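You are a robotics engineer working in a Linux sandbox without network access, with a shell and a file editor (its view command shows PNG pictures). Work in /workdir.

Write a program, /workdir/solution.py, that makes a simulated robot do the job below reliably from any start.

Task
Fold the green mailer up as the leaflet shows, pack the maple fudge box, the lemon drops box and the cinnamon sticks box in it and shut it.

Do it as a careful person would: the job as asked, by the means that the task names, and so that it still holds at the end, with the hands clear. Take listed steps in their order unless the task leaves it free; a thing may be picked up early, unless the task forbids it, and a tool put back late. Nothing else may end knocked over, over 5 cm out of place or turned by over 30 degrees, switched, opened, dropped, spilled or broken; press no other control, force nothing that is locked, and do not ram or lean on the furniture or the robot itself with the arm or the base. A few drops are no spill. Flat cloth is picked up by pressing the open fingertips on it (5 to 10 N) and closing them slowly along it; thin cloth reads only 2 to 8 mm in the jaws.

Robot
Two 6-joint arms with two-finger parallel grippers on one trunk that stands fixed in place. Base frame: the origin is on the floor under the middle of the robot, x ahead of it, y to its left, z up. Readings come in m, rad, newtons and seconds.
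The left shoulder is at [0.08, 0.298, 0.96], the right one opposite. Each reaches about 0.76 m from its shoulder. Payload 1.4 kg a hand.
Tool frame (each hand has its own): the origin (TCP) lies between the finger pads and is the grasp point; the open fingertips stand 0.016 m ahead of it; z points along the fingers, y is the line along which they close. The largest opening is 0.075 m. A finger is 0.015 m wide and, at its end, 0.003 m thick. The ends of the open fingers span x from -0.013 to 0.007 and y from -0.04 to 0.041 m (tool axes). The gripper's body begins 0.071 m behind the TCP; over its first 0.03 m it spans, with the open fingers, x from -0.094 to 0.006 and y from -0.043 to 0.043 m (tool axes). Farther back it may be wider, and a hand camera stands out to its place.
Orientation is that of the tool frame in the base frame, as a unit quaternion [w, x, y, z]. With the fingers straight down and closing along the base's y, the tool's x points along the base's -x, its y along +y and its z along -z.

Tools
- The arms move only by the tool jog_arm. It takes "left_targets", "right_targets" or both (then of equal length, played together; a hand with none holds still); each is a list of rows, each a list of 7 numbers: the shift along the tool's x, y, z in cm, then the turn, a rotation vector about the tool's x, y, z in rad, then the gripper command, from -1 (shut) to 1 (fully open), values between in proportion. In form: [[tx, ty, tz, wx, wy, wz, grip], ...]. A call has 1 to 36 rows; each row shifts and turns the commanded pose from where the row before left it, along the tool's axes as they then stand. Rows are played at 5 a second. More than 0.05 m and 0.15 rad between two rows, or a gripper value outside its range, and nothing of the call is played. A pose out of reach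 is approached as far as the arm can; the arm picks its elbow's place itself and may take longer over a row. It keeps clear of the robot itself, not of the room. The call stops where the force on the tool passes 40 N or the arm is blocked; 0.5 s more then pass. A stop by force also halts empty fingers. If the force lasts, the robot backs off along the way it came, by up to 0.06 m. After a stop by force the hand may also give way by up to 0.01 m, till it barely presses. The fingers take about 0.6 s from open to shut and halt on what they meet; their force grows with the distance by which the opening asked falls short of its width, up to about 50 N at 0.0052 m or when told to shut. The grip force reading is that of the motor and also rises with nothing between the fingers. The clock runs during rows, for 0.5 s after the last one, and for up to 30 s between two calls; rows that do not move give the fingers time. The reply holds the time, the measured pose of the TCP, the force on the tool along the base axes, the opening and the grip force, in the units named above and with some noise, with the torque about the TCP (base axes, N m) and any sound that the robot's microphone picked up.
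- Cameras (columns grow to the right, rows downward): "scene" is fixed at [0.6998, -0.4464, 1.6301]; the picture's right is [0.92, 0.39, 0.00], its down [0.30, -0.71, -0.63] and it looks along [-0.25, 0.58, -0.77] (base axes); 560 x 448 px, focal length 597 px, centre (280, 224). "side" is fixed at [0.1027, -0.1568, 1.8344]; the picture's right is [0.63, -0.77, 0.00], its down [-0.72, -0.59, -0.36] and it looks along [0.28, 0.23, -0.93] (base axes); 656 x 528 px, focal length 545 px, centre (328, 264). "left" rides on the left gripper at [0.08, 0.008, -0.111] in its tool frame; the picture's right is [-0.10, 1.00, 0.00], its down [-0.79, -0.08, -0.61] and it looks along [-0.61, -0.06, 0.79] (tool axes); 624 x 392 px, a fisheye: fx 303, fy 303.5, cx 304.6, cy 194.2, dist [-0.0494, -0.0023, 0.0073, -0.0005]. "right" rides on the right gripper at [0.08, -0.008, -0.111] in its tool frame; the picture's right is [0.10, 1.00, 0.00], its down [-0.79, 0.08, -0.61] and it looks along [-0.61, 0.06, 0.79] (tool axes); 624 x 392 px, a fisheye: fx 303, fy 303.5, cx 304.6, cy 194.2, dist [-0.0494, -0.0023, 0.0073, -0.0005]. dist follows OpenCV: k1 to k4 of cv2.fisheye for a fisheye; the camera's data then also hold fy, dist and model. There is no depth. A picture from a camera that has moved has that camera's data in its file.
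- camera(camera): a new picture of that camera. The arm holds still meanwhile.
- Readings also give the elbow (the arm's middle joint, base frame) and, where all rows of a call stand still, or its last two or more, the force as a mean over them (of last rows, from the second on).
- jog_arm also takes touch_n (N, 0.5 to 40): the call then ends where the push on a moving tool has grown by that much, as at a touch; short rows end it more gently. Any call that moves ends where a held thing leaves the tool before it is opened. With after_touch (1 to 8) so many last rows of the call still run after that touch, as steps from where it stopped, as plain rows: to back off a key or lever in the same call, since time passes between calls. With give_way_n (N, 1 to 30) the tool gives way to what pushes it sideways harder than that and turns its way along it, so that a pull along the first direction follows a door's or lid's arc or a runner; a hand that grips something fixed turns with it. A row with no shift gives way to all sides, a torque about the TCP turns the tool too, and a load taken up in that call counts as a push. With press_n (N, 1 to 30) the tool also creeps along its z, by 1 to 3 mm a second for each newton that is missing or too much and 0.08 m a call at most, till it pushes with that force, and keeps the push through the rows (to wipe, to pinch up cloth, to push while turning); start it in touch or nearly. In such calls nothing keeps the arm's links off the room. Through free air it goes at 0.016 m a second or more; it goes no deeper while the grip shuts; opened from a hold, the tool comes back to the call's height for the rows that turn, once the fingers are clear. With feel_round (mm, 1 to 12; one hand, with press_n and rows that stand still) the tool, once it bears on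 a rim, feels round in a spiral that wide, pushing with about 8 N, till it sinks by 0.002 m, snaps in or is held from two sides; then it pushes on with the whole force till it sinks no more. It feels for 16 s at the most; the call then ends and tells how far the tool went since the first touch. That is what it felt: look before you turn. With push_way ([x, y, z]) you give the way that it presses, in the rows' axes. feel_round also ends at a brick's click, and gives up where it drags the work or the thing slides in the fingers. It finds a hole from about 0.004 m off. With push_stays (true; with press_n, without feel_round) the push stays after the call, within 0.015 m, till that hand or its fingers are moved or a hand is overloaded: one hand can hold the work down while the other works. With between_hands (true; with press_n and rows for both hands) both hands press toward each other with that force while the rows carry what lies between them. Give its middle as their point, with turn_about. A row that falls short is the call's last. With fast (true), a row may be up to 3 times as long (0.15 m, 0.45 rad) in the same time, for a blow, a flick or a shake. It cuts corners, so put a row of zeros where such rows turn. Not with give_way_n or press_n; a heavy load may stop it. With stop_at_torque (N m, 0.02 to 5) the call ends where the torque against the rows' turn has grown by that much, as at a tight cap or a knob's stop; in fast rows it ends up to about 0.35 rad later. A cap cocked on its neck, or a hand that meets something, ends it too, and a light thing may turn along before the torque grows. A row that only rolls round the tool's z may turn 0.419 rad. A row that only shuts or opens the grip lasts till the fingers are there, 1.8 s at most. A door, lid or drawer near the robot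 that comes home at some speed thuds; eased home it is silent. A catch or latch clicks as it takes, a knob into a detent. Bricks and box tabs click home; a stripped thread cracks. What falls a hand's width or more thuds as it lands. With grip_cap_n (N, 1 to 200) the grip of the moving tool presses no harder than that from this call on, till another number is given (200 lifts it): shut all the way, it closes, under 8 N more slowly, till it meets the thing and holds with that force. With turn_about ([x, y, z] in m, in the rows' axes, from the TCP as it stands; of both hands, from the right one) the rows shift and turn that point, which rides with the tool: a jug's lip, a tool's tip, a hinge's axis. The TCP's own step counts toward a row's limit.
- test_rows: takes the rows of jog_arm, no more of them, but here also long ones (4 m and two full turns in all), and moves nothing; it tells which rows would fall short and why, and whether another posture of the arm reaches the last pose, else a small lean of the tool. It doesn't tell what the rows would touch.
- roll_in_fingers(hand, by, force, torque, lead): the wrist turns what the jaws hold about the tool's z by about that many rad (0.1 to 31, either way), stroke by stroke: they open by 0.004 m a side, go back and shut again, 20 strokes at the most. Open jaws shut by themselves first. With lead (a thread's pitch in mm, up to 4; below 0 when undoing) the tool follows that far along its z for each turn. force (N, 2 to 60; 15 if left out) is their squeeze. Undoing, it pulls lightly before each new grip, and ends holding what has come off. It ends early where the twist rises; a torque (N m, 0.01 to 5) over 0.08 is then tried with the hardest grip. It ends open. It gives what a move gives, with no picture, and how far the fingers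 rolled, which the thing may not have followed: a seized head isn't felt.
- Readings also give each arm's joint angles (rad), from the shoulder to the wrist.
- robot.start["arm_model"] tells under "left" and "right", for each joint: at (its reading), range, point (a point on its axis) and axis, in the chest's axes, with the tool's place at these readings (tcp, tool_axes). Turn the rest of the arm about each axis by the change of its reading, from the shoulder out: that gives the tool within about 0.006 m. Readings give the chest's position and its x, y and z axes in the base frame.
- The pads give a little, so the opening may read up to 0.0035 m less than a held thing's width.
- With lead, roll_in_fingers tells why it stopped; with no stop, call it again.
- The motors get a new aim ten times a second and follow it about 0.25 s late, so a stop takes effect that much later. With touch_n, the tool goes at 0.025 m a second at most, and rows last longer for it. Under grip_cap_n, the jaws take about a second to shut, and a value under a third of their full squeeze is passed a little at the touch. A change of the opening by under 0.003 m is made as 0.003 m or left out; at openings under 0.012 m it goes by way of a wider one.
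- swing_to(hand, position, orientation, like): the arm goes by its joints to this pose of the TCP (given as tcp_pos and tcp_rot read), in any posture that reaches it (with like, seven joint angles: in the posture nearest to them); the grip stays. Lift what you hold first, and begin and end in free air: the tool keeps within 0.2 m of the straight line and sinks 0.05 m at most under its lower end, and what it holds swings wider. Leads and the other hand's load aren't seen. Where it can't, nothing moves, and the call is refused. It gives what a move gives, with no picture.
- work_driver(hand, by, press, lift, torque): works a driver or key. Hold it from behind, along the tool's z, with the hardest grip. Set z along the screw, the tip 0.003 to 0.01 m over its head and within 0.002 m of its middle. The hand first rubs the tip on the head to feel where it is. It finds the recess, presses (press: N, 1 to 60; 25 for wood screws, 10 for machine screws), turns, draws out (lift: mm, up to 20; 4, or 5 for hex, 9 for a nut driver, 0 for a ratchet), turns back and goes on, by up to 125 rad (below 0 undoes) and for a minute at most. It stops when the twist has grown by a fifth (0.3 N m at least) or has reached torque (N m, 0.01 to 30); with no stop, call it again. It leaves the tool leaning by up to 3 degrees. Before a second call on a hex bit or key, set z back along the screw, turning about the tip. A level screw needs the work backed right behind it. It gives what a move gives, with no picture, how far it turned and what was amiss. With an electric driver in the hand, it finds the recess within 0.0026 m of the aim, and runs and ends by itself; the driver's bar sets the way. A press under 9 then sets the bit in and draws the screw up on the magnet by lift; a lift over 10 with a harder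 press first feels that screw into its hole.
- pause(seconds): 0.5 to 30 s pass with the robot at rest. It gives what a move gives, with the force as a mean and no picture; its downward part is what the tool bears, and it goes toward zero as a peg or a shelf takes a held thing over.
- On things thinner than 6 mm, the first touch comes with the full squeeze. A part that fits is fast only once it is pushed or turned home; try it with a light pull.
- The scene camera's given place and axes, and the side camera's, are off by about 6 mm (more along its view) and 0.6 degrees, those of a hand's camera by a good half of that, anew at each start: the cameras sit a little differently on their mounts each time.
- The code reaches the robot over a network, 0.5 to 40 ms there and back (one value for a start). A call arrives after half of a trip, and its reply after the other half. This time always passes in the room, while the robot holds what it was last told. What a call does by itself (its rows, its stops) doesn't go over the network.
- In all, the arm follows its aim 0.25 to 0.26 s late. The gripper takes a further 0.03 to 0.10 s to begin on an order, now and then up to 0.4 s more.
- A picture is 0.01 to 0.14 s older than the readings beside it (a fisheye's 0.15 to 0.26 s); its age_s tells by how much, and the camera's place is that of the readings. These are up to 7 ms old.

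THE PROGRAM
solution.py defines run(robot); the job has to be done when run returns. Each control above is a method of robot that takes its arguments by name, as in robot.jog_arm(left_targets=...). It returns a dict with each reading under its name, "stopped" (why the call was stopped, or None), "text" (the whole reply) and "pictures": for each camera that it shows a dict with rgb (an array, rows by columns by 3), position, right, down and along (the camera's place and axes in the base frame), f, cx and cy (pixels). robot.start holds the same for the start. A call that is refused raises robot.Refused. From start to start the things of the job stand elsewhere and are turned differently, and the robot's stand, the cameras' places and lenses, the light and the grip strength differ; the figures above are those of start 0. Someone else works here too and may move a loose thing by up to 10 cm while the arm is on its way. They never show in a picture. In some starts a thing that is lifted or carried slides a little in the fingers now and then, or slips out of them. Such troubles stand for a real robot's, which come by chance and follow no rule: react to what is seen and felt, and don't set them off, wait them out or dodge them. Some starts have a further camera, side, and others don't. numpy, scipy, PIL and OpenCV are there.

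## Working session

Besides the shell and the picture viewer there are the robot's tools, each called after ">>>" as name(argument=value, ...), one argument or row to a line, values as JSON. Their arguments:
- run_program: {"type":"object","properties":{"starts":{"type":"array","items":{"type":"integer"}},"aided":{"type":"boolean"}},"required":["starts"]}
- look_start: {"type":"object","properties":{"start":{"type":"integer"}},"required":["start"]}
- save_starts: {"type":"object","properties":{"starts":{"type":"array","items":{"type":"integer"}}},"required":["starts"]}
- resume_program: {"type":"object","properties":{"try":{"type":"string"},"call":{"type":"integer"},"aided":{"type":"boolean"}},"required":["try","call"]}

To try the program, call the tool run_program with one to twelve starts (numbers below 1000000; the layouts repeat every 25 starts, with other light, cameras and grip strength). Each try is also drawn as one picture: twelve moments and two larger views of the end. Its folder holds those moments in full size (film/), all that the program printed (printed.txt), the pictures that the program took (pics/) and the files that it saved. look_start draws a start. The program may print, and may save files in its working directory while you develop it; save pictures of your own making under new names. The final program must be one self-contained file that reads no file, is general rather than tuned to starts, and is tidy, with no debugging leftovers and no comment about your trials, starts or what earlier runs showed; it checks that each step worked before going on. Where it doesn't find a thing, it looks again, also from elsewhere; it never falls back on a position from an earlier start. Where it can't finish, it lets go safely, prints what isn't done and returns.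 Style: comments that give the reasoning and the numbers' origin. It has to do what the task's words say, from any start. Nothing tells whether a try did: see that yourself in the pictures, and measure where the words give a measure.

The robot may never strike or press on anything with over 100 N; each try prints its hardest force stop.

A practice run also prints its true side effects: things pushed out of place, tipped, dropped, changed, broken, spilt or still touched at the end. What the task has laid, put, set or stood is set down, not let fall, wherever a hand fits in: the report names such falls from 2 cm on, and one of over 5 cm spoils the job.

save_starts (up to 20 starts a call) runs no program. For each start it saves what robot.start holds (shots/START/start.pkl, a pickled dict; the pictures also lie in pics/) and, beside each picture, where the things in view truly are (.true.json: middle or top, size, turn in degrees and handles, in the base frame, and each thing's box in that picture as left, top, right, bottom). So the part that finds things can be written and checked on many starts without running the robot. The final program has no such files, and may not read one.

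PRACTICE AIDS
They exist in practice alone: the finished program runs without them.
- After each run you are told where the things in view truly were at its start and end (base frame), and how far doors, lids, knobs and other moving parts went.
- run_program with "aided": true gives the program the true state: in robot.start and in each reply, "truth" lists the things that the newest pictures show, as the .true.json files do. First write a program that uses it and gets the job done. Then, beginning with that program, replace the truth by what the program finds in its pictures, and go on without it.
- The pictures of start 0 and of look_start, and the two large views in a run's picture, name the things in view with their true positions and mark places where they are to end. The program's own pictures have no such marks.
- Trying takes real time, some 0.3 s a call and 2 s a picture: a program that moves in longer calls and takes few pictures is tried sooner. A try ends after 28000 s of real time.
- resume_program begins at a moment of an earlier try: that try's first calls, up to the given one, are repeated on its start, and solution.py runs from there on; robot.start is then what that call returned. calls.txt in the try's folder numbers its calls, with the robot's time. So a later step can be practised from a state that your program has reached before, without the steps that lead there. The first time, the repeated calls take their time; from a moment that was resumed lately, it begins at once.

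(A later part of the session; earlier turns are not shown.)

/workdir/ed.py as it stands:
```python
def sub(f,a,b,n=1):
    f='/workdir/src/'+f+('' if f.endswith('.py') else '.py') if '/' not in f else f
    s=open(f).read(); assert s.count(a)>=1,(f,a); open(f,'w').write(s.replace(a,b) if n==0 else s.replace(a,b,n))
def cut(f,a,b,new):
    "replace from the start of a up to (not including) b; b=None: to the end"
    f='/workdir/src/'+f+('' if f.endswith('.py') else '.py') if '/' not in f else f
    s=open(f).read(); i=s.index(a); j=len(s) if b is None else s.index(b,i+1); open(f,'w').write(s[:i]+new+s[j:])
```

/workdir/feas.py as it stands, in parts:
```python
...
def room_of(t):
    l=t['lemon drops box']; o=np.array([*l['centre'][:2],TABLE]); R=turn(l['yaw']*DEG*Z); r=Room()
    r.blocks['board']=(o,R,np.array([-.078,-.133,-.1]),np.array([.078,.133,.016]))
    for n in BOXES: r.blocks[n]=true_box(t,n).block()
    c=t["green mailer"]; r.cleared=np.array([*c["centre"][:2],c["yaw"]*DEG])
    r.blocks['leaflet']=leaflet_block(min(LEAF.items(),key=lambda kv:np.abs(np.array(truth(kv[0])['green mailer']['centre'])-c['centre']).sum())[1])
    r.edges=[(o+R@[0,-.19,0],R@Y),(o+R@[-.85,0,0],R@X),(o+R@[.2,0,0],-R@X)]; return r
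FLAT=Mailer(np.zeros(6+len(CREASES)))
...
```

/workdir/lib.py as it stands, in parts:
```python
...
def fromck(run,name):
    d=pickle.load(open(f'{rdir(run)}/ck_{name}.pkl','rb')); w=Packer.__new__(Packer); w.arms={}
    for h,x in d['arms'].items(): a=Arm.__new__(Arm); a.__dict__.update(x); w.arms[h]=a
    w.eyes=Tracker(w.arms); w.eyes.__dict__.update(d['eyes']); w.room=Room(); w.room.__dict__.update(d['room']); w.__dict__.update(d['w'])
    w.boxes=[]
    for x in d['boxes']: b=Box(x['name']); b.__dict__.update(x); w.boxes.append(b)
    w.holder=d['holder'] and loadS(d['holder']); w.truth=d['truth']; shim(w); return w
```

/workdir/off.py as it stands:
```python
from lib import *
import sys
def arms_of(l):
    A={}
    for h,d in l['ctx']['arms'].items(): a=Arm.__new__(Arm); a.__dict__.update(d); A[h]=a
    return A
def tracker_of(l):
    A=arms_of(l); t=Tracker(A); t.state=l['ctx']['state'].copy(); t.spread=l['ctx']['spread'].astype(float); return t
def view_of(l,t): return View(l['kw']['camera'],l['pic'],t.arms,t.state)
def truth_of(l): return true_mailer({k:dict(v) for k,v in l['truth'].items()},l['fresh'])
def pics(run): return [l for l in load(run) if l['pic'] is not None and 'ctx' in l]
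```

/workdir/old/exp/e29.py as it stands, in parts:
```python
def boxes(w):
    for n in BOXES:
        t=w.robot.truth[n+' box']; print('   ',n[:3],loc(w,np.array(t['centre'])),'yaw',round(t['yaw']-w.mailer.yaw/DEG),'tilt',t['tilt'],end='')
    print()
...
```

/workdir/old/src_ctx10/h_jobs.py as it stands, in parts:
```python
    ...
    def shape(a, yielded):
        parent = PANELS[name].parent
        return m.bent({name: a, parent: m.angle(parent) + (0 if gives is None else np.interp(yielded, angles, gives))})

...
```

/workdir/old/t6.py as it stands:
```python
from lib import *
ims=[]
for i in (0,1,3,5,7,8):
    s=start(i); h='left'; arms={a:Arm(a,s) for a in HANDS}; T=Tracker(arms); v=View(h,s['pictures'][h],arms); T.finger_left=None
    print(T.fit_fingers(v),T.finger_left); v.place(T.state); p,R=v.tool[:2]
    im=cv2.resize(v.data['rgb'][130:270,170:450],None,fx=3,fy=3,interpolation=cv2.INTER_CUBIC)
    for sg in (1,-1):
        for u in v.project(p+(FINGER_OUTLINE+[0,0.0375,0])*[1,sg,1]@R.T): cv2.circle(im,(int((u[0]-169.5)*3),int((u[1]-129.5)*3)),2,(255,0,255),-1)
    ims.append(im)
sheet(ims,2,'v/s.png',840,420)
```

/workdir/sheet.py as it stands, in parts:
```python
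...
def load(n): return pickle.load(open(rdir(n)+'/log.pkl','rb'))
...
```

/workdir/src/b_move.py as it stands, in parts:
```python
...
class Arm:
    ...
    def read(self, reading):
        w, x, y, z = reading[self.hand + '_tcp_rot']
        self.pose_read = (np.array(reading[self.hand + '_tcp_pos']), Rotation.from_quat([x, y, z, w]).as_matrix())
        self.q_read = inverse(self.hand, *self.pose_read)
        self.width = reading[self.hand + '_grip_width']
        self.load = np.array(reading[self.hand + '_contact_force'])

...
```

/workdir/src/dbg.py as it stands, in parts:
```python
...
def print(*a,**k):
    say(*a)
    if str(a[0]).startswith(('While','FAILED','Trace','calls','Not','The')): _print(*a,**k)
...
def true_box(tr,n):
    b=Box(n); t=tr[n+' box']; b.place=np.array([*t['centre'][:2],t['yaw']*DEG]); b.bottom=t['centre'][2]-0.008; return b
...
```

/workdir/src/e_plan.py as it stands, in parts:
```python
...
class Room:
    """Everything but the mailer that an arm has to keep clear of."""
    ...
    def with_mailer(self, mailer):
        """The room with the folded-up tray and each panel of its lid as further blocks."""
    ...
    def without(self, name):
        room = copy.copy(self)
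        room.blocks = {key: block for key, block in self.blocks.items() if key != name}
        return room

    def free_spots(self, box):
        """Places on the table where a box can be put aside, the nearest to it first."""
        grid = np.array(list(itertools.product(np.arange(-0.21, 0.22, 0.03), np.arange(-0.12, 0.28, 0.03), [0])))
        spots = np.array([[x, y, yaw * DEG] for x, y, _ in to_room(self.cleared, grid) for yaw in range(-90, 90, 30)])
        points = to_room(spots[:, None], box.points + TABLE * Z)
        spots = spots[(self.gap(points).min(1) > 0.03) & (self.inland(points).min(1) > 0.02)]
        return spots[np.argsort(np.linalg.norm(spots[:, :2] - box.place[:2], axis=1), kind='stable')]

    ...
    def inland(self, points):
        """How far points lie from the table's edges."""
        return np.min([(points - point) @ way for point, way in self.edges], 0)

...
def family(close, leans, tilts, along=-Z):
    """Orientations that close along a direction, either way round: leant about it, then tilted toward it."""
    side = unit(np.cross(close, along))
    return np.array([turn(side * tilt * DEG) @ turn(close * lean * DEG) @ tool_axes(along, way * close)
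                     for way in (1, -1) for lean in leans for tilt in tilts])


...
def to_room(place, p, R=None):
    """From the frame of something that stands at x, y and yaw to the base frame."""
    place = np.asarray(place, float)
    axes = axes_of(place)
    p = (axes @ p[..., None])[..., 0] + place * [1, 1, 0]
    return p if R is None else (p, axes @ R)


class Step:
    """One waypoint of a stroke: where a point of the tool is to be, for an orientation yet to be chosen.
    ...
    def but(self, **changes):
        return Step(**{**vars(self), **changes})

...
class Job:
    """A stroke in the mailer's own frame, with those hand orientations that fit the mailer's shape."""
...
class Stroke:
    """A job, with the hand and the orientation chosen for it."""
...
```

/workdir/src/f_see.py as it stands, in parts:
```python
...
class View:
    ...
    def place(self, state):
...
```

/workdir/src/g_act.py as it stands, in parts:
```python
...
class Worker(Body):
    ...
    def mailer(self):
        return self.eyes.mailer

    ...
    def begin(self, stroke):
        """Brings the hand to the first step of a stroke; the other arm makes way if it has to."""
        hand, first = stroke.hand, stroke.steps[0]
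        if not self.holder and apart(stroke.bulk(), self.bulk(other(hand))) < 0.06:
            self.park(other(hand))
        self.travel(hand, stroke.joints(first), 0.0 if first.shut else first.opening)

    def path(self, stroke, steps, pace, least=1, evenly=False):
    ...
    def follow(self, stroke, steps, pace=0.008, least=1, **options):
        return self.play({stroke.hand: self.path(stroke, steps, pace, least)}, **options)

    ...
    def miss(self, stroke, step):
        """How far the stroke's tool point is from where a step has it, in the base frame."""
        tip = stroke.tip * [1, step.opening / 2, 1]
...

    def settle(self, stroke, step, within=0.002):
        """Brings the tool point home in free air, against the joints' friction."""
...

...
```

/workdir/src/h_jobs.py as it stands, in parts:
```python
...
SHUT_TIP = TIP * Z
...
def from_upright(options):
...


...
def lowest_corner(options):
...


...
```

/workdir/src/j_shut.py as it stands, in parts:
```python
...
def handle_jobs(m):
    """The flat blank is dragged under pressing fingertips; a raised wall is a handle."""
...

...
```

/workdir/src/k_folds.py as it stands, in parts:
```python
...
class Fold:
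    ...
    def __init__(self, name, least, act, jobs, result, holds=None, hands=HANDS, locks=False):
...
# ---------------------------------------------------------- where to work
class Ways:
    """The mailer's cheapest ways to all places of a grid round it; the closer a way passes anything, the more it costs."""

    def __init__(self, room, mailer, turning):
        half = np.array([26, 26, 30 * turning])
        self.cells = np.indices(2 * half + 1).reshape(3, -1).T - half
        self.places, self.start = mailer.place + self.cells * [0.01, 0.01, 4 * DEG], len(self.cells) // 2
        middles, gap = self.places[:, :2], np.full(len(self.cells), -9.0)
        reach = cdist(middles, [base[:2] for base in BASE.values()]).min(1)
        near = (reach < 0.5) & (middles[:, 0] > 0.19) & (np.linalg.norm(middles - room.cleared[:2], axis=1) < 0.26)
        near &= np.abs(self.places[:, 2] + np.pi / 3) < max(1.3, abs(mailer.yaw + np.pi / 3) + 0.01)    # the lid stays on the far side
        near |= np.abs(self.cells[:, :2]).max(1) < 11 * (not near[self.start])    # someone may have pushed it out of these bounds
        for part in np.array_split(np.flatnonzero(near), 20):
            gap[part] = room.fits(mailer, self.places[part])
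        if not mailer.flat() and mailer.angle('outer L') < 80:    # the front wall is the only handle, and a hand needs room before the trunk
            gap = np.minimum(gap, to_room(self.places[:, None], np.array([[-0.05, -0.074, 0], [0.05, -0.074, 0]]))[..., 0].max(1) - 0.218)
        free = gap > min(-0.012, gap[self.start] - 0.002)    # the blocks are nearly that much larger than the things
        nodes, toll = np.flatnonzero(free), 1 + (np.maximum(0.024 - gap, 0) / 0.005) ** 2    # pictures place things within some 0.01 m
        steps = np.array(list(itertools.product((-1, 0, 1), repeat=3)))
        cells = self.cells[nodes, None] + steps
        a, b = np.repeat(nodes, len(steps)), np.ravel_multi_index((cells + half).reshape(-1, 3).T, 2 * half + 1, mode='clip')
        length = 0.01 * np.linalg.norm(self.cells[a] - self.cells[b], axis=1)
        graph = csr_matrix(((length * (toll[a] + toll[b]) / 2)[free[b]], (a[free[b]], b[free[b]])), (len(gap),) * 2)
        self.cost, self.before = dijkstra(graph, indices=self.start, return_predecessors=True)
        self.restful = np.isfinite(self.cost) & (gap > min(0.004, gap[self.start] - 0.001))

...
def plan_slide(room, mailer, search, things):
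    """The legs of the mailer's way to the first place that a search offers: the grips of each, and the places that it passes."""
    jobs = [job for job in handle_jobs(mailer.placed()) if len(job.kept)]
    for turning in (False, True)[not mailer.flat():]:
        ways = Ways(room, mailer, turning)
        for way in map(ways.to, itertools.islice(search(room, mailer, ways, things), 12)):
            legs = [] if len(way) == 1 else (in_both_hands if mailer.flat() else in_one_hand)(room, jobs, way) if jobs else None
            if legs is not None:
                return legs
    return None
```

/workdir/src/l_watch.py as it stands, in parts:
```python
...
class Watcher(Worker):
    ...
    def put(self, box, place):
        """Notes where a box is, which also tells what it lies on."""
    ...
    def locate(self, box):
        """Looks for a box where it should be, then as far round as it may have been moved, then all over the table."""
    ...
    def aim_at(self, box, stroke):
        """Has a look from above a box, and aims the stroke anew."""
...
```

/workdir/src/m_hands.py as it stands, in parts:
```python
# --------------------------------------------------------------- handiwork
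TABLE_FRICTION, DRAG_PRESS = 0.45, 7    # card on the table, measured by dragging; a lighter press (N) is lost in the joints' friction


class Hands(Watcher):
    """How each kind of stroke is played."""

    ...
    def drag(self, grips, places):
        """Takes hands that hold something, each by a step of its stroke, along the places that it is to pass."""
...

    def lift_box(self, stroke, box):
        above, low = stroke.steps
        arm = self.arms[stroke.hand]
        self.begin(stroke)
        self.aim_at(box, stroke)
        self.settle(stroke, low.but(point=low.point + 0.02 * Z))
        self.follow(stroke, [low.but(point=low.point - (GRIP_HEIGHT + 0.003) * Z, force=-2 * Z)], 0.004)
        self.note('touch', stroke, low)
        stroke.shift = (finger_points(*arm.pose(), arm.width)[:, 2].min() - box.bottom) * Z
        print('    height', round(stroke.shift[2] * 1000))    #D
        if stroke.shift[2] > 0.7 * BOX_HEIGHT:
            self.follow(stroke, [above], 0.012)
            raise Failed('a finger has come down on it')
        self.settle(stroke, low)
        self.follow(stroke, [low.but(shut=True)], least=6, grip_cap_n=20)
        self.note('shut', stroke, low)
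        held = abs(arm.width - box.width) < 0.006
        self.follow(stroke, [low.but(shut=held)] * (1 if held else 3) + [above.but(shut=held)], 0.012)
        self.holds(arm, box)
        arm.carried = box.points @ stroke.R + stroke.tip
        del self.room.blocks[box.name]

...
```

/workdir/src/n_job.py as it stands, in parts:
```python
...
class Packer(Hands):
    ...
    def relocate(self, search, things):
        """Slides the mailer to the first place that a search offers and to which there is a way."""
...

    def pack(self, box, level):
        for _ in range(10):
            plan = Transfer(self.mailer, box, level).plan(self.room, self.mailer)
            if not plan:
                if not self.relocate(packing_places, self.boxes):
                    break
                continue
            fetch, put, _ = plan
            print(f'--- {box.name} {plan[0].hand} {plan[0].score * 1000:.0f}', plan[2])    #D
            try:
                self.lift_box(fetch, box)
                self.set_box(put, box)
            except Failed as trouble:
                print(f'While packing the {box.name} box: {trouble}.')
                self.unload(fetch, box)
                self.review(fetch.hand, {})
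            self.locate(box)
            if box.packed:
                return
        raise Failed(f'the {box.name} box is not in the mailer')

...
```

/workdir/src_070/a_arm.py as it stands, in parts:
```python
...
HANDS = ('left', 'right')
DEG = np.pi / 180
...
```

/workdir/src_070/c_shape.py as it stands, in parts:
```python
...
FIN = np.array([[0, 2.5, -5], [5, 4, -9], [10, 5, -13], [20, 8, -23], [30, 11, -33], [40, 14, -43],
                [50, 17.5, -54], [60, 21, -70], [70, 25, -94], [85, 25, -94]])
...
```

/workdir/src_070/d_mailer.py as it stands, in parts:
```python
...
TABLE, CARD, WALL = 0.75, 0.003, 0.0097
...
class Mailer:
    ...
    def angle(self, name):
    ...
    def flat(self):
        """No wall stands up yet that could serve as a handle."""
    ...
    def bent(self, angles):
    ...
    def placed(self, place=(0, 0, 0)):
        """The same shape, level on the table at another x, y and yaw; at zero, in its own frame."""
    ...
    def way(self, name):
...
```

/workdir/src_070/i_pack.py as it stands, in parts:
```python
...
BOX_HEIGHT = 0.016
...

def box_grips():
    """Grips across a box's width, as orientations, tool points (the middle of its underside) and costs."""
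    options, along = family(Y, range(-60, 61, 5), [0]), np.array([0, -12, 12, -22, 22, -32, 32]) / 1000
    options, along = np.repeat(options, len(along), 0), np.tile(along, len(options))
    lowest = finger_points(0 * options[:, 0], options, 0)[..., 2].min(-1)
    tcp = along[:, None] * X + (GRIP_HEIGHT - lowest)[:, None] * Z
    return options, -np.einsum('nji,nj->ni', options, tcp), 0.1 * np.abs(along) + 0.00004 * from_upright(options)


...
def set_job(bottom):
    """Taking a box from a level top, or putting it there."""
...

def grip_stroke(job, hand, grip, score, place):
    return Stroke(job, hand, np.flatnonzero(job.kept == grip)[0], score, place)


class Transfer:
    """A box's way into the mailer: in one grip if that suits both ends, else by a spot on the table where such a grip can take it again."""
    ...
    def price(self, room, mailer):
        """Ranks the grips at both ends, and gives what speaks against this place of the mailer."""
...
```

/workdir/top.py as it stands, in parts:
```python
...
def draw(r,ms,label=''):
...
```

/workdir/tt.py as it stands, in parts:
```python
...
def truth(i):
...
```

```bash
cd /workdir && cat > /tmp/e.py <<'E'
import sys; sys.path.insert(0,'/workdir')
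from ed import *
sub('i_pack.py',"def grip_stroke(",'''def plan_freeing(room, mailer, box):
    """A box that no grip can get at may be drawn clear under pressing fingertips: gives that stroke and the shifts along its way."""
    around, options = room.with_mailer(mailer).without(box.name), family(X, range(-30, 31, 10), [0])
    top = Step((box.bottom + BOX_HEIGHT) * Z, 0.04, None, force=-DRAG_PRESS * Z)
    press = Job([top.but(point=top.point + 0.06 * Z, force=0 * Z), top], options, SHUT_TIP + lowest_corner(options), 0.00005 * from_upright(options))
    shifts = 0.015 * np.array(list(itertools.product(range(-5, 6), range(-5, 6), [0])))
    ways = box.place + shifts[:, None] * np.linspace(0, 1, 9)[:, None]
    gap = (around.without('board') if box.bottom > TABLE else around).gap(to_room(ways[..., None, :], box.points + box.bottom * Z)).min(-1)
    origin, axes, low, high = room.blocks['board']
    middles = ways[:, -1] * [1, 1, 0] + TABLE * Z
    borne = (high - np.abs((middles - origin) @ axes))[:, :2].min(1) if box.bottom > TABLE else room.inland(middles)
    ways = ways[(gap.min(1) > min(gap[0, 0] - 0.001, 0.005)) & (borne > min(0.03, borne[len(borne) // 2] - 0.001))]
    rank = np.max([set_job(box.bottom).rank(around, hand, ways[:, -1]).max(1) for hand in HANDS], 0)
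    far = np.linalg.norm(ways[:, -1] - box.place, axis=1)
    if rank[far.argmin()] < -0.5:
        for k in np.argsort(0.1 * far - rank)[:np.sum(rank > -0.5)]:
            for hand in HANDS:
                score = press.rank(around, hand, ways[k]).min(0)
                if score.max() > -1:
                    return Stroke(press, hand, score.argmax(), score.max(), box.place), ways[k] - box.place
    return None


def grip_stroke(''')
sub('m_hands.py',"TABLE_FRICTION, DRAG_PRESS = 0.45, 7    # card on the table, measured by dragging; a lighter press (N) is lost in the joints' friction\n\n\n","")
sub('i_pack.py',"\n\n\ndef box_grips","\nTABLE_FRICTION, DRAG_PRESS = 0.45, 7    # card on the table, measured by dragging; a lighter press (N) is lost in the joints' friction\n\n\ndef box_grips")
sub('m_hands.py',"    def lift_box(",'''    def draw_box(self, stroke, shifts, box):
        above, down = stroke.steps
        light = down.but(force=0 * Z)
        self.begin(stroke)
        self.aim_at(box, stroke)
        self.settle(stroke, light.but(point=down.point + 0.012 * Z), 0.003)
        self.follow(stroke, [light.but(point=down.point - 0.002 * Z), down], least=3)
        self.drag({stroke: down}, stroke.place + shifts)
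        stroke.shift = -self.miss(stroke, down)
        self.follow(stroke, [light, above], least=2)
        self.put(box, stroke.place)

    def lift_box(''')
cut('n_job.py',"    def pack(self, box, level):","            fetch, put, _ = plan",'''    def free(self, box):
        """Draws a box clear of whatever keeps the fingers from it."""
        plan = plan_freeing(self.room, self.mailer, box)
        if plan:
            print('--- free', box.name, plan[0].hand, plan[1][-1])    #D
            try:
                self.draw_box(*plan, box)
            except Failed as trouble:
                print(f'While drawing the {box.name} box clear: {trouble}.')
            self.locate(box)
        return bool(plan)

    def pack(self, box, level):
        for _ in range(10):
            plan = Transfer(self.mailer, box, level).plan(self.room, self.mailer)
            if not plan:
                if not (self.free(box) or any(self.relocate(packing_places, self.boxes[:n]) for n in range(len(self.boxes), level, -1))):
                    break
                continue
''')
E
python /tmp/e.py; ls runs/070_start39 | head -50 | tr '\n' ' '; tail -20 runs/070_start39/notes.txt | cut -c1-200; cat t6.py
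```

```text
calls.txt ck_A.pkl ck_A0.pkl ck_A1.pkl ck_A10.pkl ck_A2.pkl ck_A3.pkl ck_A4.pkl ck_A5.pkl ck_A6.pkl ck_A7.pkl ck_A8.pkl ck_A9.pkl ck_Ar.pkl ck_B.pkl ck_B0.pkl ck_B1.pkl ck_B2.pkl ck_Br.pkl ck_C.pkl ck_C0.pkl ck_F.pkl ck_F0.pkl ck_F1.pkl ck_Fr.pkl ck_calib.pkl ck_survey.pkl film film.png log.pkl notes.txt pics printed.txt solution.py   832 down6 clicks 2 g 21.8: off [-1 2 -6] w 9.0 F [5 -4 -1] Ft [3 0 -1] back~89 topR=81 innerR=100 moved [-4 -14 0]
   839 see0 307/380 ['outer R 90'] [14 -4 -1]  | 
CKPT Br call 839 clock 1162.2 wall 1081
CKPT C call 842 clock 1166.7 wall 1084
relocate [(['left'], 0.333, 0.109, -45)]
   look 846 left 1  [0 0 0] [15 -4 -1] innerL:97>101
  853 hold: off [-1 1 1] w 2.5 F [2 0 2] Ft [-1 -3 3]  TILT2 moved [-5 -10 2]
  855 slid: off [-1 1 1] w 2.5 F [-6 1 1] Ft [-3 0 2] lid=-36 TILT2 moved [69 -54 46]
   862 see0 551/601 [] [13 -4 -1] innerL:97>101 | 
CKPT C0 call 862 clock 1215.7 wall 1138
--- maple fudge right 4 True
     aim 0.92 [7.1 -11.8] -1.3
  869 touch: off [-1 -3 7] w 74.7 F [-2 -1 12] Ft [3 7 0]  moved [-12 -6 1]
    height 13
While packing the maple fudge box: a finger has come down on it.
   874 see0 270/289 [] [13 -4 -1] innerL:97>101 | 
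   locate maple fudge 0.03 1.54
     879 maple fudge False true [312.5 0.8 16] 0 tilt 0 err [10 -8]
FAILED the maple fudge box is not in the mailer
calls 881 wall 1182 cpu 96
from feas import *
import os
def pl(p): return f'({p[0]:.2f},{p[1]:.2f},{p[2]/DEG:.0f})'
def reloc(r,m,search,things):
    legs=plan_slide(r,m,search,things)
    if legs is None: return None,''
    if not legs: return m,''
    p=legs[-1][1][-1]; g=r.fits(m,np.vstack([l[1] for l in legs])).min()
    return m.placed(p),pl(p)+''.join('+'.join(s.hand[0].upper() for s in l[0])+',' for l in legs)+f'g{g*1000:.0f}'
def room_for(r,m,folds):
    for n in sorted({len(folds),min(len(folds),5),min(len(folds),3),1})[::-1]:
        q,s=reloc(r,m,folding_places,folds[:n])
        if q: return q,s+(f'n{n}' if n<len(folds) else '')+' '
    return m,'FAIL '
for i in map(int,sys.argv[1:]):
    t=truth(i); r=room_of(t); m=FLAT.placed(r.cleared); out=[pl(m.place)]
    boxes=[true_box(t,n) for n in BOXES]
    for name,folds in (('F',FRONT),('A',WALLS),('B',RIGHT_SIDE),('C',None),('D',LID)):
        t0=time.time()
        if name not in os.environ.get('PH','FABCD'): continue
        if folds:
            m,s=room_for(r,m,folds)
            for k,f in enumerate(folds):
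                for _ in range(2):
                    sh=m.placed(); q,a,b=best_pair(r,f.jobs(sh),f.holds and f.holds(sh),m.place,f.hands)
                    if a or _: break
                    m,x=room_for(r,m,folds[k:]); s+=' '+x
                s+=(a.hand[0]+f'{q*1000:.0f}' if a else '?'); m=m.bent(f.result)
        else:
            q,s=reloc(r,m,packing_places,boxes); m=q or m
            for lv,b in enumerate(boxes):
                x=Transfer(m,b,lv).plan(r,m); s+=(x[0].hand[0]+f'{x[0].score*1000:.0f}'+('' if x[2] else '*')) if x else '?'; r=r.without(b.name)
        out.append(f'{name} {s} {time.time()-t0:.0f}s')
    print(i,' | '.join(out),flush=True)
```

```bash
cd /workdir && cat > t47.py <<'E'
from off import *
w=fromck('70:39','C0'); L=load('70:39'); tr=L[-1]['truth']
o,a,lo,hi=w.room.blocks['board']
for b in w.boxes:
    t=true_box(tr,b.name); print(b.name,b.place,t.place, (np.r_[t.place[:2],0]-o)@a); w.put(b,t.place)
t0=time.time(); b=w.boxes[0]
print(Transfer(w.mailer,b,0).plan(w.room,w.mailer))
p=plan_freeing(w.room,w.mailer,b); print(p and (p[0].hand,p[0].score,p[1][-1]),time.time()-t0)
w.put(b,b.place+p[1][-1]); print((np.r_[b.place[:2],0]-o)@a,hi); x=Transfer(w.mailer,b,0).plan(w.room,w.mailer); print(x and (x[0].score,x[2]))
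print(plan_freeing(w.room,w.mailer,b))
E
OMP_NUM_THREADS=1 python t47.py & (PH=FA OMP_NUM_THREADS=1 timeout 500 python t6.py 2); wait; cat t43.py
```

```text
maple fudge [0.5556 -0.1378 2.374] [0.557 -0.105 -0.7854] [0.02499 0.06351 -0.75]
lemon drops [0.6196 -0.07776 2.374] [0.608 -0.071 -0.7854] [0.01297 0.003408 -0.75]
cinnamon sticks [0.6796 -0.01376 2.339] [0.67 -0.009 -0.7854] [0.01297 -0.08427 -0.75]
None
None 3.8930294513702393
2 (0.24,0.21,-25) | F (0.32,0.17,7)R+L,g9 l12l2l12 3s | A FAIL  FAIL ? (0.28,0.27,-105)L,L,L,g-9n3 l0r10l9l-2 (0.34,0.13,-105)L,g10n3 l-0l-3l10l10 (0.32,0.25,-73)L,g19 l7 32s
from top import *
i,p=2,(0.32,0.17,7)
r=room_of(truth(i)); m=FLAT.placed(np.array(p)*[1,1,DEG]).bent({'front':73,'inner R':22}); W=Ways(r,m,True)
P,c=W.ends(2); print(i,{round(y/DEG):int((P[:,2]==y).sum()) for y in np.unique(P[:,2])})
jobs=[j for j in handle_jobs(m.placed()) if len(j.kept)]; ims=[]
for n in (5,3,1):
  for q in itertools.islice(folding_places(r,m,W,WALLS[:n]),2):
    way=W.to(q); g=r.fits(m,way); k=g.argmin(); mm=m.placed(way[k]); print(n,(q*[1,1,1/DEG]).round(2),(g*1000).round(),(way[k]*[1,1,1/DEG]).round(2))
    print('   ',{n:round(1000*box_gap(mm.rims(),b[2],b[3],b[0],b[1]).min()) for n,b in r.blocks.items()},round(1000*box_gap(mm.rims(),*PLATE).min()))
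    print('   ',(np.max([j.rank(r,h,way).max(1) for j in jobs for h in HANDS],0)*1000).clip(-9).round())
    ims.append(draw(r,[m,mm,m.placed(q)],str(n)))
if ims: cv2.imwrite('v/s.png',np.hstack(ims[:3])[...,::-1])Traceback (most recent call last):
  File "/workdir/t47.py", line 9, in <module>
    w.put(b,b.place+p[1][-1]); print((np.r_[b.place[:2],0]-o)@a,hi); x=Transfer(w.mailer,b,0).plan(w.room,w.mailer); print(x and (x[0].score,x[2]))
                    ~^^^
TypeError: 'NoneType' object is not subscriptable
```

```bash
cd /workdir && cat > t48.py <<'E'
from off import *
import inspect as I
w=fromck('70:39','C0'); L=load('70:39'); tr=L[-1]['truth']
for b in w.boxes: w.put(b,true_box(tr,b.name).place)
src=open('src/i_pack.py').read(); s=src[src.index('def plan_freeing'):src.index('def grip_stroke')]
s=s.replace("    if rank[far","    print(len(press.kept),len(ways),gap[0,0],rank[far.argmin()],(rank>-0.5).sum(),rank.max()); G.update(locals())\n    if rank[far")
G={}; exec(s); print(plan_freeing(w.room,w.mailer,w.boxes[0]))
k=np.argsort(0.1*G['far']-G['rank'])[0]; print(G['ways'][k][-1]-w.boxes[0].place)
for h in HANDS: print((G['press'].rank(G['around'],h,G['ways'][k])*1000).round())
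E
OMP_NUM_THREADS=1 python t48.py
```

```text
14 18 0.007104076400856498 0.00669876058513981 18 0.0102
None
[0.015 -0.015 0]
[[-1000 -1000 -1000 -1000 -1000 -1000 -1000 -1000 -1000 -1000 -1000 -1000 -1000 -1000]
 [-1000 -1000 -1000 -1000 -1000 -1000 -1000 -1000 -1000 -1000 -1000 -1000 -1000 -1000]
 [-1000 -1000 -1000 -1000 -1000 -1000 -1000 -1000 -1000 -1000 -1000 -1000 -1000 -1000]
 [-1000 -1000 -1000 -1000 -1000 -1000 -1000 -1000 -1000 -1000 -1000 -1000 -1000 -1000]
 [-1000 -1000 -1000 -1000 -1000 -1000 -1000 -1000 -1000 -1000 -1000 -1000 -1000 -1000]
 [-1000 -1000 -1000 -1000 -1000 -1000 -1000 -1000 -1000 -1000 -1000 -1000 -1000 -1000]
 [-1000 -1000 -1000 -1000 -1000 -1000 -1000 -1000 -1000 -1000 -1000 -1000 -1000 -1000]
 [-1000 -1000 -1000 -1000 -1000 -1000 -1000 -1000 -1000 -1000 -1000 -1000 -1000 -1000]
 [-1000 -1000 -1000 -1000 -1000 -1000 -1000 -1000 -1000 -1000 -1000 -1000 -1000 -1000]]
[[-1000 -1000 -1000 -1000 -1000 -1000 -1000 -1000 -1000 -1000 -1000 -1000 11 10]
 [-1000 -1000 -1000 -1000 -1000 -1000 -1000 -1000 -1000 -1000 -1000 -1000 11 10]
 [-1000 -1000 -1000 -1000 -1000 -1000 -1000 -1000 -1000 -1000 -1000 -1000 11 10]
 [-1000 -1000 -1000 -1000 -1000 -1000 -1000 -1000 -1000 -1000 -1000 -1000 11 10]
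 [-1000 -1000 -1000 -1000 -1000 -1000 -1000 -1000 -1000 -1000 -1000 -1000 11 10]
 [-1000 -1000 -1000 -1000 -1000 -1000 -1000 -1000 -1000 -1000 -1000 -1000 11 10]
 [-1000 -1000 -1000 -1000 -1000 -1000 -1000 -1000 -1000 -1000 -1000 -1000 11 10]
 [-1000 -1000 -1000 -1000 -1000 -1000 -1000 -1000 -1000 -1000 -1000 -1000 11 10]
 [-1000 -1000 -1000 -1000 -1000 -1000 -1000 -1000 -1000 -1000 -1000 -1000 11 10]]
```

```bash
cd /workdir && cat >> t48.py <<'E'
b=w.boxes[0]; J=set_job(b.bottom)
for h in HANDS:
    r=J.rank(G['around'],h,b.place)
    for k in np.argsort(-r)[:3]:
        p,R=J.poses[-1]; print(h,r[k],p[k],R[k][:,2],R[k][:,0])
print(b.place, w.boxes[1].place)
T=Transfer(w.mailer,b,0); print(T.price(w.room,w.mailer),T.direct,{h:x.max() for h,x in T.stacking.items()},len(T.around.free_spots(b)))
E
OMP_NUM_THREADS=1 python t48.py | tail -9; grep -n "def hand_corners" -A8 src/*.py; grep -n "def finger_points" -A6 src/*.py;  grep -n "def box_gap" -A8 src/*.py; grep -n "^FINGER_\|^FIN \|^FIN=" -A1 src/*.py
```

```text
 [-1000 -1000 -1000 -1000 -1000 -1000 -1000 -1000 -1000 -1000 -1000 -1000 11 10]]
left -1.0 [0 0 0.7861] [0.8192 0 -0.5736] [-0.5736 0 -0.8192]
left -1.0 [-0.012 0 0.7861] [0.8192 0 -0.5736] [-0.5736 0 -0.8192]
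left -1.0 [0.012 0 0.7861] [0.8192 0 -0.5736] [-0.5736 0 -0.8192]
right 0.00669876058513981 [0.022 0 0.8093] [0.766 0 -0.6428] [0.6428 0 0.766]
right 0.004612812921101884 [0.032 0 0.8264] [0.866 0 -0.5] [0.5 0 0.866]
right 0.0028072263595419217 [0.022 0 0.818] [0.8192 0 -0.5736] [0.5736 0 0.8192]
[0.557 -0.105 -0.7854] [0.608 -0.071 -0.7854]
0.01398134997282635 (np.float64(-1.0), 'right', np.int64(0), np.int64(0)) {'left': np.float64(0.003807936778594516), 'right': np.float64(0.004018650027173651)} 490
src/c_shape.py:26:def hand_corners(p, R, opening):
src/c_shape.py-27-    """Enough points of the fingers and their rail to keep them off large things."""
src/c_shape.py-28-    half = np.array([[6, 2.5, 16], [-5, 2.5, 16], [6, 11, -14], [-33, 11, -14], [-62, 19, -39]]) / 1000 + opening / 2 * Y
src/c_shape.py-29-    half = np.vstack([half, np.array([[x, 58, z] for x in (9, -43, -96) for z in (-55, -71)]) / 1000])
src/c_shape.py-30-    return p[..., None, :] + np.vstack([half, half * [1, -1, 1]]) @ np.swapaxes(R, -1, -2)
src/c_shape.py-31-
src/c_shape.py-32-
src/c_shape.py-33-def arm_balls(hand, q):
src/c_shape.py-34-    """Balls that cover the hand's body, the wrist motors and the two long links."""
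src/c_shape.py:21:def finger_points(p, R, opening):
src/c_shape.py-22-    both = np.vstack([(FINGER + opening / 2 * Y) * [1, side, 1] for side in (1, -1)])
src/c_shape.py-23-    return p[..., None, :] + both @ np.swapaxes(R, -1, -2)
src/c_shape.py-24-
src/c_shape.py-25-
src/c_shape.py-26-def hand_corners(p, R, opening):
src/c_shape.py-27-    """Enough points of the fingers and their rail to keep them off large things."""
src/c_shape.py:47:def box_gap(points, low, high, origin=0 * Z, axes=np.eye(3)):
src/c_shape.py-48-    """Signed distance from points to a box."""
src/c_shape.py-49-    d = np.abs(axes.T @ points.reshape(-1, 3).T - (origin @ axes + np.add(low, high) / 2)[:, None]) - np.subtract(high, low)[:, None] / 2
src/c_shape.py-50-    inside = np.minimum(d.max(0), 0)
src/c_shape.py-51-    np.maximum(d, 0, out=d)
src/c_shape.py-52-    return (np.sqrt(np.einsum('ij,ij->j', d, d)) + inside).reshape(points.shape[:-1])
src/c_shape.py:7:FIN = np.array([[0, 2.5, -5], [5, 4, -9], [10, 5, -13], [20, 8, -23], [30, 11, -33], [40, 14, -43],
src/c_shape.py-8-                [50, 17.5, -54], [60, 21, -70], [70, 25, -94], [85, 25, -94]])
--
src/c_shape.py:11:FINGER_EDGES = np.array([[x, y, 16 - depth] for depth in np.arange(0, 70, 2.5)
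src/c_shape.py-12-                         for x in (6, np.interp(depth, FIN[:, 0], FIN[:, 2]))
--
src/f_see.py:14:FINGER_OUTLINE = np.array([[6, 11.0, -19], [6, 7.9, -10], [5.5, 2.5, 16], [5.5, 0, 16], [-5, 0, 16], [-22.3, 0, -4], [-28, 0, -12]]) / 1000
src/f_see.py-15-
```

```bash
cd /workdir && cat > /tmp/e.py <<'E'
import sys; sys.path.insert(0,'/workdir')
from ed import *
sub('c_shape.py',"    half = np.array([[6, 2.5, 16], [-5, 2.5, 16], [6, 11, -14], [-33, 11, -14], [-62, 19, -39]]) / 1000 + opening / 2 * Y",
"    half = np.array([[x, y, 16 - depth] for depth, y, back in FIN[[0, 2, 3, 4]] for x in (6, back)] + [[-62, 19, -39]]) / 1000 + opening / 2 * Y")
cut('i_pack.py',"    far = np.linalg.norm(ways[:, -1] - box.place","    return None\n\n\ndef grip_stroke",'''    far = np.linalg.norm(ways[:, -1] - box.place, axis=1)
    if gap[0, 0] < 0.022 or rank[far.argmin()] < 0:    # the open jaws reach 0.022 m beyond a box
        for k in np.argsort(0.1 * far - rank):
            for hand in HANDS:
                score = press.rank(around, hand, ways[k]).min(0)
                if rank[k] > rank[far.argmin()] + 0.002 and score.max() > -1:
                    return Stroke(press, hand, score.argmax(), score.max(), box.place), ways[k] - box.place
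''')
E
python /tmp/e.py; OMP_NUM_THREADS=1 python t47.py; OMP_NUM_THREADS=1 python t43.py
```

```text
maple fudge [0.5556 -0.1378 2.374] [0.557 -0.105 -0.7854] [0.02499 0.06351 -0.75]
lemon drops [0.6196 -0.07776 2.374] [0.608 -0.071 -0.7854] [0.01297 0.003408 -0.75]
cinnamon sticks [0.6796 -0.01376 2.339] [0.67 -0.009 -0.7854] [0.01297 -0.08427 -0.75]
None
('right', np.float64(0.011000000000000001), array([0.015, -0.015, 0])) 4.390135288238525
[0.00378 0.06351 -0.75] [0.078 0.133 0.016]
None
None
2 {-1: 1, 7: 15}
```

```bash
cd /workdir && cat > /tmp/e.py <<'E'
import sys; sys.path.insert(0,'/workdir')
from ed import *
cut('i_pack.py',"    ways = ways[(gap.min(1) >","    return None\n\n\ndef grip_stroke",'''    rank = np.max([set_job(box.bottom).rank(around, hand, ways[:, -1]).max(1) for hand in HANDS], 0)
    gain = rank + np.minimum(gap[:, -1], 0.028) - 0.1 * np.linalg.norm(shifts, axis=1)    # the open jaws reach 0.022 m beyond a box
    stay = len(shifts) // 2
    good = (gain > gain[stay] + 0.005) & (gap.min(1) > min(gap[stay, 0] - 0.001, 0.005)) & (borne > min(0.03, borne[stay] - 0.001))
    for way in ways[good][np.argsort(-gain[good])]:
        for hand in HANDS:
            score = press.rank(around, hand, way).min(0)
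            if score.max() > -1:
                return Stroke(press, hand, score.argmax(), score.max(), box.place), way - box.place
''')
E
python /tmp/e.py; OMP_NUM_THREADS=1 python t47.py | tail -5; cat > t49.py <<'E'
from top import *
r=room_of(truth(2)); m0=FLAT.placed(r.cleared); m1=FLAT.placed(np.array([.32,.17,7*DEG])).bent({'front':73,'inner R':22})
r9=room_of(truth(19)); r3=room_of(truth(13))
cv2.imwrite('v/s.png',np.hstack([draw(r,[m0,m1],'2'),draw(r9,[FLAT.placed(r9.cleared)],'19'),draw(r3,[FLAT.placed(r3.cleared)],'13')])[...,::-1])
E
python t49.py; cat top.py
```

```text
None
('right', np.float64(0.011000000000000001), array([-0.03, -0.015, 0])) 5.150414943695068
[0.0356 0.09533 -0.75] [0.078 0.133 0.016]
(np.float64(0.004018650027173651), True)
None
from feas import *
def px(p): return (int(250-p[1]*420),int(400-p[0]*420))
def draw(r,ms,label=''):
    im=np.full((420,470,3),255,np.uint8)
    for lo,hi in TRUNK: cv2.rectangle(im,px(lo),px(hi),(120,120,120),1)
    for o,R,lo,hi in r.blocks.values():
        pts=np.array([px(o+R@np.array(c)) for c in itertools.product(*zip(lo,hi))]); cv2.polylines(im,[cv2.convexHull(pts)],True,(200,100,0),1)
    for p,w in r.edges: a=np.cross(w,Z); cv2.line(im,px(p-2*a),px(p+2*a),(150,80,40),1)
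    for m,c in zip(ms,[(0,150,0),(255,0,0),(0,0,255),(255,0,255)]):
        for n,P in PANELS.items(): R,t=m.frames[n]; cv2.polylines(im,[np.array([px(t+R@q) for q in P.corners])],True,c,1)
    cv2.putText(im,label,(5,15),0,.5,(0,0,0)); return im
if __name__=='__main__':
    ims=[]
    for i,G in ((13,[.30,.19,-89]),(15,[.33,.22,-94]),(19,[.30,.19,-89]),(2,[.33,.15,-94]),(0,[.34,.25,-92]),(7,[.34,.2,-92])):
        r=room_of(truth(i)); m=FLAT.placed(r.cleared); ims.append(draw(r,[m,m.placed(np.array(G)*[1,1,DEG]).bent({'front':73})],str(i)))
    cv2.imwrite('v/s.png',np.vstack([np.hstack(ims[:3]),np.hstack(ims[3:])])[...,::-1])
```

View /workdir/v/s.png

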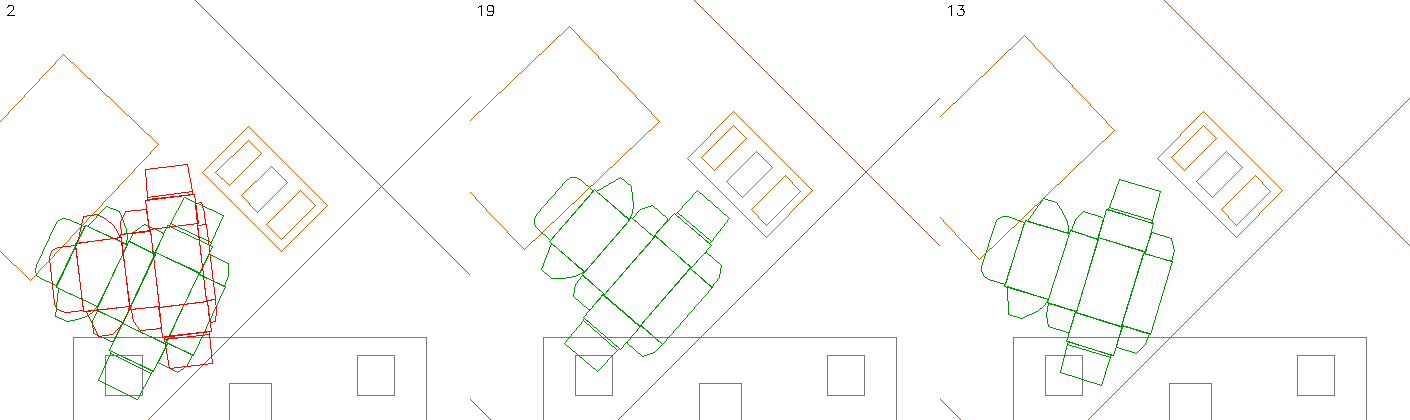

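```bash
cd /workdir && cat > t50.py <<'E'
from top import *
r=room_of(truth(2)); r.blocks={}; m=FLAT.bent({'front':73,'inner R':22})
jobs=[j for j in handle_jobs(m.placed()) if len(j.kept)]
xs=np.arange(0.2,0.36,0.005)
for y in (0.1,0.18,0.26,0.32):
    out=[]
    for yaw in range(-110,11,10):
        P=np.array([[x,y,yaw*DEG] for x in xs]); ok=np.max([j.rank(r,h,P).max(1) for j in jobs for h in HANDS],0)>-1
        k=len(xs)-np.argmin(ok[::-1]) if not ok.all() else 0
        if k>=len(xs): out.append(f'{yaw}:--'); continue
        hx=to_room(P[k],np.array([[-0.05,-0.074,0],[0.05,-0.074,0]]))[:,0].max(); out.append(f'{yaw}:{hx*1000:.0f}')
    print(y,' '.join(out))
E
OMP_NUM_THREADS=1 python t50.py
```

```text
0.1 -110:223 -100:206 -90:206 -80:201 -70:223 -60:236 -50:225 -40:211 -30:206 -20:222 -10:236 0:250 10:262
0.18 -110:223 -100:201 -90:206 -80:201 -70:223 -60:236 -50:225 -40:216 -30:206 -20:222 -10:236 0:250 10:262
0.26 -110:223 -100:201 -90:206 -80:201 -70:223 -60:236 -50:225 -40:216 -30:206 -20:222 -10:236 0:250 10:262
0.32 -110:223 -100:201 -90:206 -80:201 -70:223 -60:236 -50:230 -40:226 -30:216 -20:222 -10:236 0:250 10:262
```

```bash
cd /workdir && cat > /tmp/e.py <<'E'
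import sys; sys.path.insert(0,'/workdir')
from ed import *
sub('k_folds.py',"    def __init__(self, room, mailer, turning):","    def __init__(self, room, mailer, handles, turning):")
cut('k_folds.py',"        if not mailer.flat() and mailer.angle('outer L') < 80:","        nodes, toll =",'''        if not mailer.flat():    # close to the trunk, no hand has room at a wall; that hardly depends on y
            row, held = near & (self.cells[:, 1] == 0) & (middles[:, 0] < 0.36), np.ones(len(gap), bool)
            held[row] = np.max([job.rank(Room(room.heed), hand, self.places[row]).max(1) for job in handles for hand in HANDS], 0) > -1
            gap[~held.reshape(2 * half + 1).all(1, keepdims=True).repeat(2 * half[1] + 1, 1).ravel()] = -9
        free = gap > min(-LIMIT, gap[self.start] - 0.002)    # the blocks are nearly that much larger than the things
''')
sub('k_folds.py',"ways = Ways(room, mailer, turning)","ways = Ways(room, mailer, jobs, turning)")
sub('e_plan.py',"for point, way in self.edges], 0)","for point, way in self.edges] + [np.ones(points.shape[:-1])], 0)")
sub('k_folds.py',"class Ways:","LIMIT = 0.03\n\n\nclass Ways:")
E
python /tmp/e.py; sed -i 's/; W=Ways(r,m,True)/; jobs=[j for j in handle_jobs(m.placed()) if len(j.kept)]; t0=time.time(); W=Ways(r,m,jobs,True); print(time.time()-t0)/' t43.py; OMP_NUM_THREADS=1 python t43.py
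```

```text
1.1698291301727295
2 {-97: 2, -89: 2, -1: 1, 7: 15}
5 [0.28 0.25 -97] [30 17 9 6 2 -4 -4 -6 -6 -7 -2 -4 0 -1 -3 -2 -2 1 3 6 9 10 10 11 13 14 11 7] [0.31 0.15 -29]
    {'board': -6, 'maple fudge': 63, 'lemon drops': -7, 'cinnamon sticks': -4, 'leaflet': -7} -3
    [12 12 12 12 12 12 12 12 12 12 11 11 10 10 10 8 7 6 1 2 3 3 0 -1 -2 -1 1 4]
5 [0.28 0.23 -97] [30 17 9 6 2 -4 -4 -6 -6 -7 -2 -4 0 -1 -3 -2 -2 1 3 6 9 10 10 11 13 14 8] [0.31 0.15 -29]
    {'board': -6, 'maple fudge': 63, 'lemon drops': -7, 'cinnamon sticks': -4, 'leaflet': -7} -3
    [12 12 12 12 12 12 12 12 12 12 11 11 10 10 10 8 7 6 1 2 3 3 0 -1 -2 -1 3]
3 [0.28 0.25 -97] [30 17 9 6 2 -4 -4 -6 -6 -7 -2 -4 0 -1 -3 -2 -2 1 3 6 9 10 10 11 13 14 11 7] [0.31 0.15 -29]
    {'board': -6, 'maple fudge': 63, 'lemon drops': -7, 'cinnamon sticks': -4, 'leaflet': -7} -3
    [12 12 12 12 12 12 12 12 12 12 11 11 10 10 10 8 7 6 1 2 3 3 0 -1 -2 -1 1 4]
3 [0.28 0.23 -97] [30 17 9 6 2 -4 -4 -6 -6 -7 -2 -4 0 -1 -3 -2 -2 1 3 6 9 10 10 11 13 14 8] [0.31 0.15 -29]
    {'board': -6, 'maple fudge': 63, 'lemon drops': -7, 'cinnamon sticks': -4, 'leaflet': -7} -3
    [12 12 12 12 12 12 12 12 12 12 11 11 10 10 10 8 7 6 1 2 3 3 0 -1 -2 -1 3]
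1 [0.28 0.23 -97] [30 17 9 6 2 -4 -4 -6 -6 -7 -2 -4 0 -1 -3 -2 -2 1 3 6 9 10 10 11 13 14 8] [0.31 0.15 -29]
    {'board': -6, 'maple fudge': 63, 'lemon drops': -7, 'cinnamon sticks': -4, 'leaflet': -7} -3
    [12 12 12 12 12 12 12 12 12 12 11 11 10 10 10 8 7 6 1 2 3 3 0 -1 -2 -1 3]
1 [0.28 0.21 -89] [30 17 9 6 2 -4 -4 -6 -6 -7 -2 -4 0 -1 -3 -2 -2 1 3 6 9 10 11 10 6] [0.31 0.15 -29]
    {'board': -6, 'maple fudge': 63, 'lemon drops': -7, 'cinnamon sticks': -4, 'leaflet': -7} -3
    [12 12 12 12 12 12 12 12 12 12 11 11 10 10 10 8 7 6 1 2 3 3 0 -1 -1]
```

View /workdir/v/s.png

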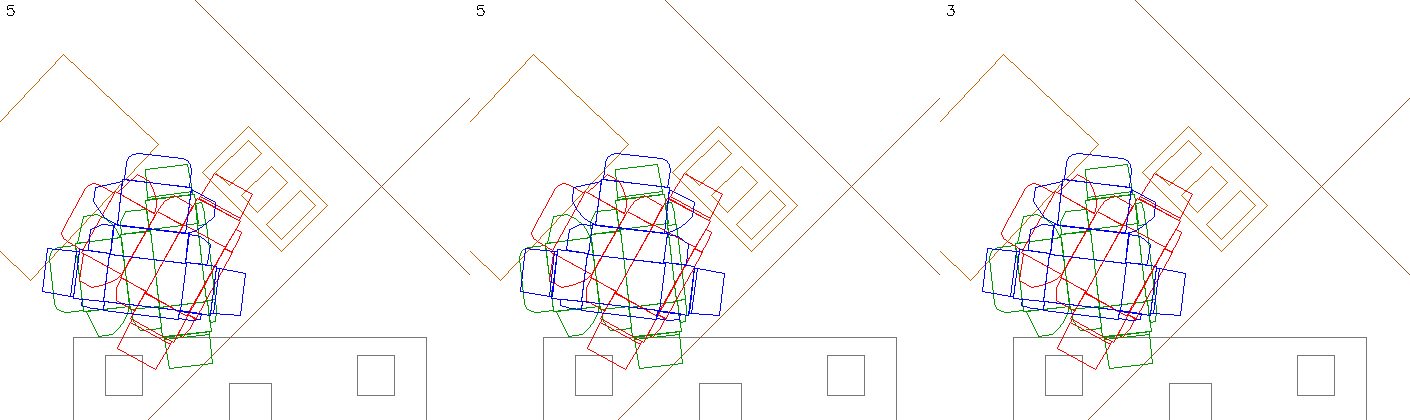

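```bash
cd /workdir && grep -n "def leaflet_block" -A8 src/f_things.py; grep -n "box_gap(\|least_gap(\|\.gap(" src/*.py | cut -c1-170
```

```text
54:def leaflet_block(place):
55-    return np.r_[place[:2], TABLE], axes_of(place) @ LEAFLET_LEAN, np.array([-0.222, -0.008, -0.1]), np.array([0.222, 0.12, 0.31])
56-
57-
58-def find_leaflet(views, mailer):
59-    drawings = [[x + dx, 0, z] for x in (-137, -3, 133) for z in (48, 134, 217) for dx in (-12, 12)]
60-    paper = [[x, 0, z] for x in (-200, -70, 65, 200) for z in (48, 134, 217)] + [[x, 0, 275] for x in (-137, -3, 133)]
61-    model = contrast(*(np.array(points) / 1000 @ LEAFLET_LEAN.T + TABLE * Z for points in (drawings, paper)))
62-    images = [np.where(view.green > 0.08, 1 - view.covered(mailer), -1.0 * (np.abs(view.tint) < 0.13)) for view in views]
src/c_shape.py:47:def box_gap(points, low, high, origin=0 * Z, axes=np.eye(3)):
src/e_plan.py:28:        spare += [(mailer.gap(centres, PANELS) - HAND_BALLS[:, 3]).min(-1) - 0.002, mailer.gap(rail, PANELS).min(-1)]
src/e_plan.py:31:        spare.append(box_gap((rims - p[:, None]) @ R, *RAIL).min(-1, initial=1))
src/e_plan.py:36:                spare.append(mailer.gap(tips, names).min(-1) + grace)
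src/e_plan.py:69:        spots = spots[(self.gap(points).min(1) > 0.03) & (self.inland(points).min(1) > 0.02)]
src/e_plan.py:74:        gaps = [box_gap(points, low, high) - guard for low, high in TRUNK] + [box_gap(points, *PLATE)]
src/e_plan.py:75:        gaps += [box_gap(points, low, high, origin, axes) for origin, axes, low, high in self.blocks.values()]
src/e_plan.py:78:    def least_gap(self, places, points):
src/e_plan.py:80:        gap = self.gap(to_room(places[:, None], points[::10])).min(-1, initial=1)
src/e_plan.py:82:        gap[near] = self.gap(to_room(places[near, None], points)).min(-1, initial=1)
src/e_plan.py:92:        return np.minimum(self.least_gap(places, own.rims()[::2]), 0.008 + self.inland(to_room(places[:, None], PANELS['floor'].corners)).min(-1))
src/e_plan.py:100:        gap = self.gap(points, guard) - size
src/e_plan.py:109:            spare.append((mailer.gap(local, PANELS) - radii[links]).min(-1) - 0.006)
src/e_plan.py:241:        spare[alive] = np.minimum(spare[alive], room.least_gap(places[alive[first]], self.swept)[same] - 0.004)
src/e_plan.py:313:            gaps += [gap.min(-1) - 0.005 for gap in (room.gap(points), mailer.gap(points, PANELS), points[..., 2] - TABLE)]
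src/f_things.py:46:        model, weights = contrast(model, ring[own.gap(ring, PANELS) > 0.015])
src/i_pack.py:53:    gap = (around.without('board') if box.bottom > TABLE else around).gap(to_room(ways[..., None, :], box.points + box.bottom * Z)).min(-1)
src/l_watch.py:73:        box.packed = box_gap(middle, -TRAY * [0.6, 0.6, 0], TRAY * [0.6, 0.6, 1], self.mailer.origin, self.mailer.axes) < 0
src/l_watch.py:74:        box.place, box.bottom = place, self.stack_top(box) if box.packed else ON_BOARD if box_gap(middle, low, high, origin, axes) < 0 else TABLE
```

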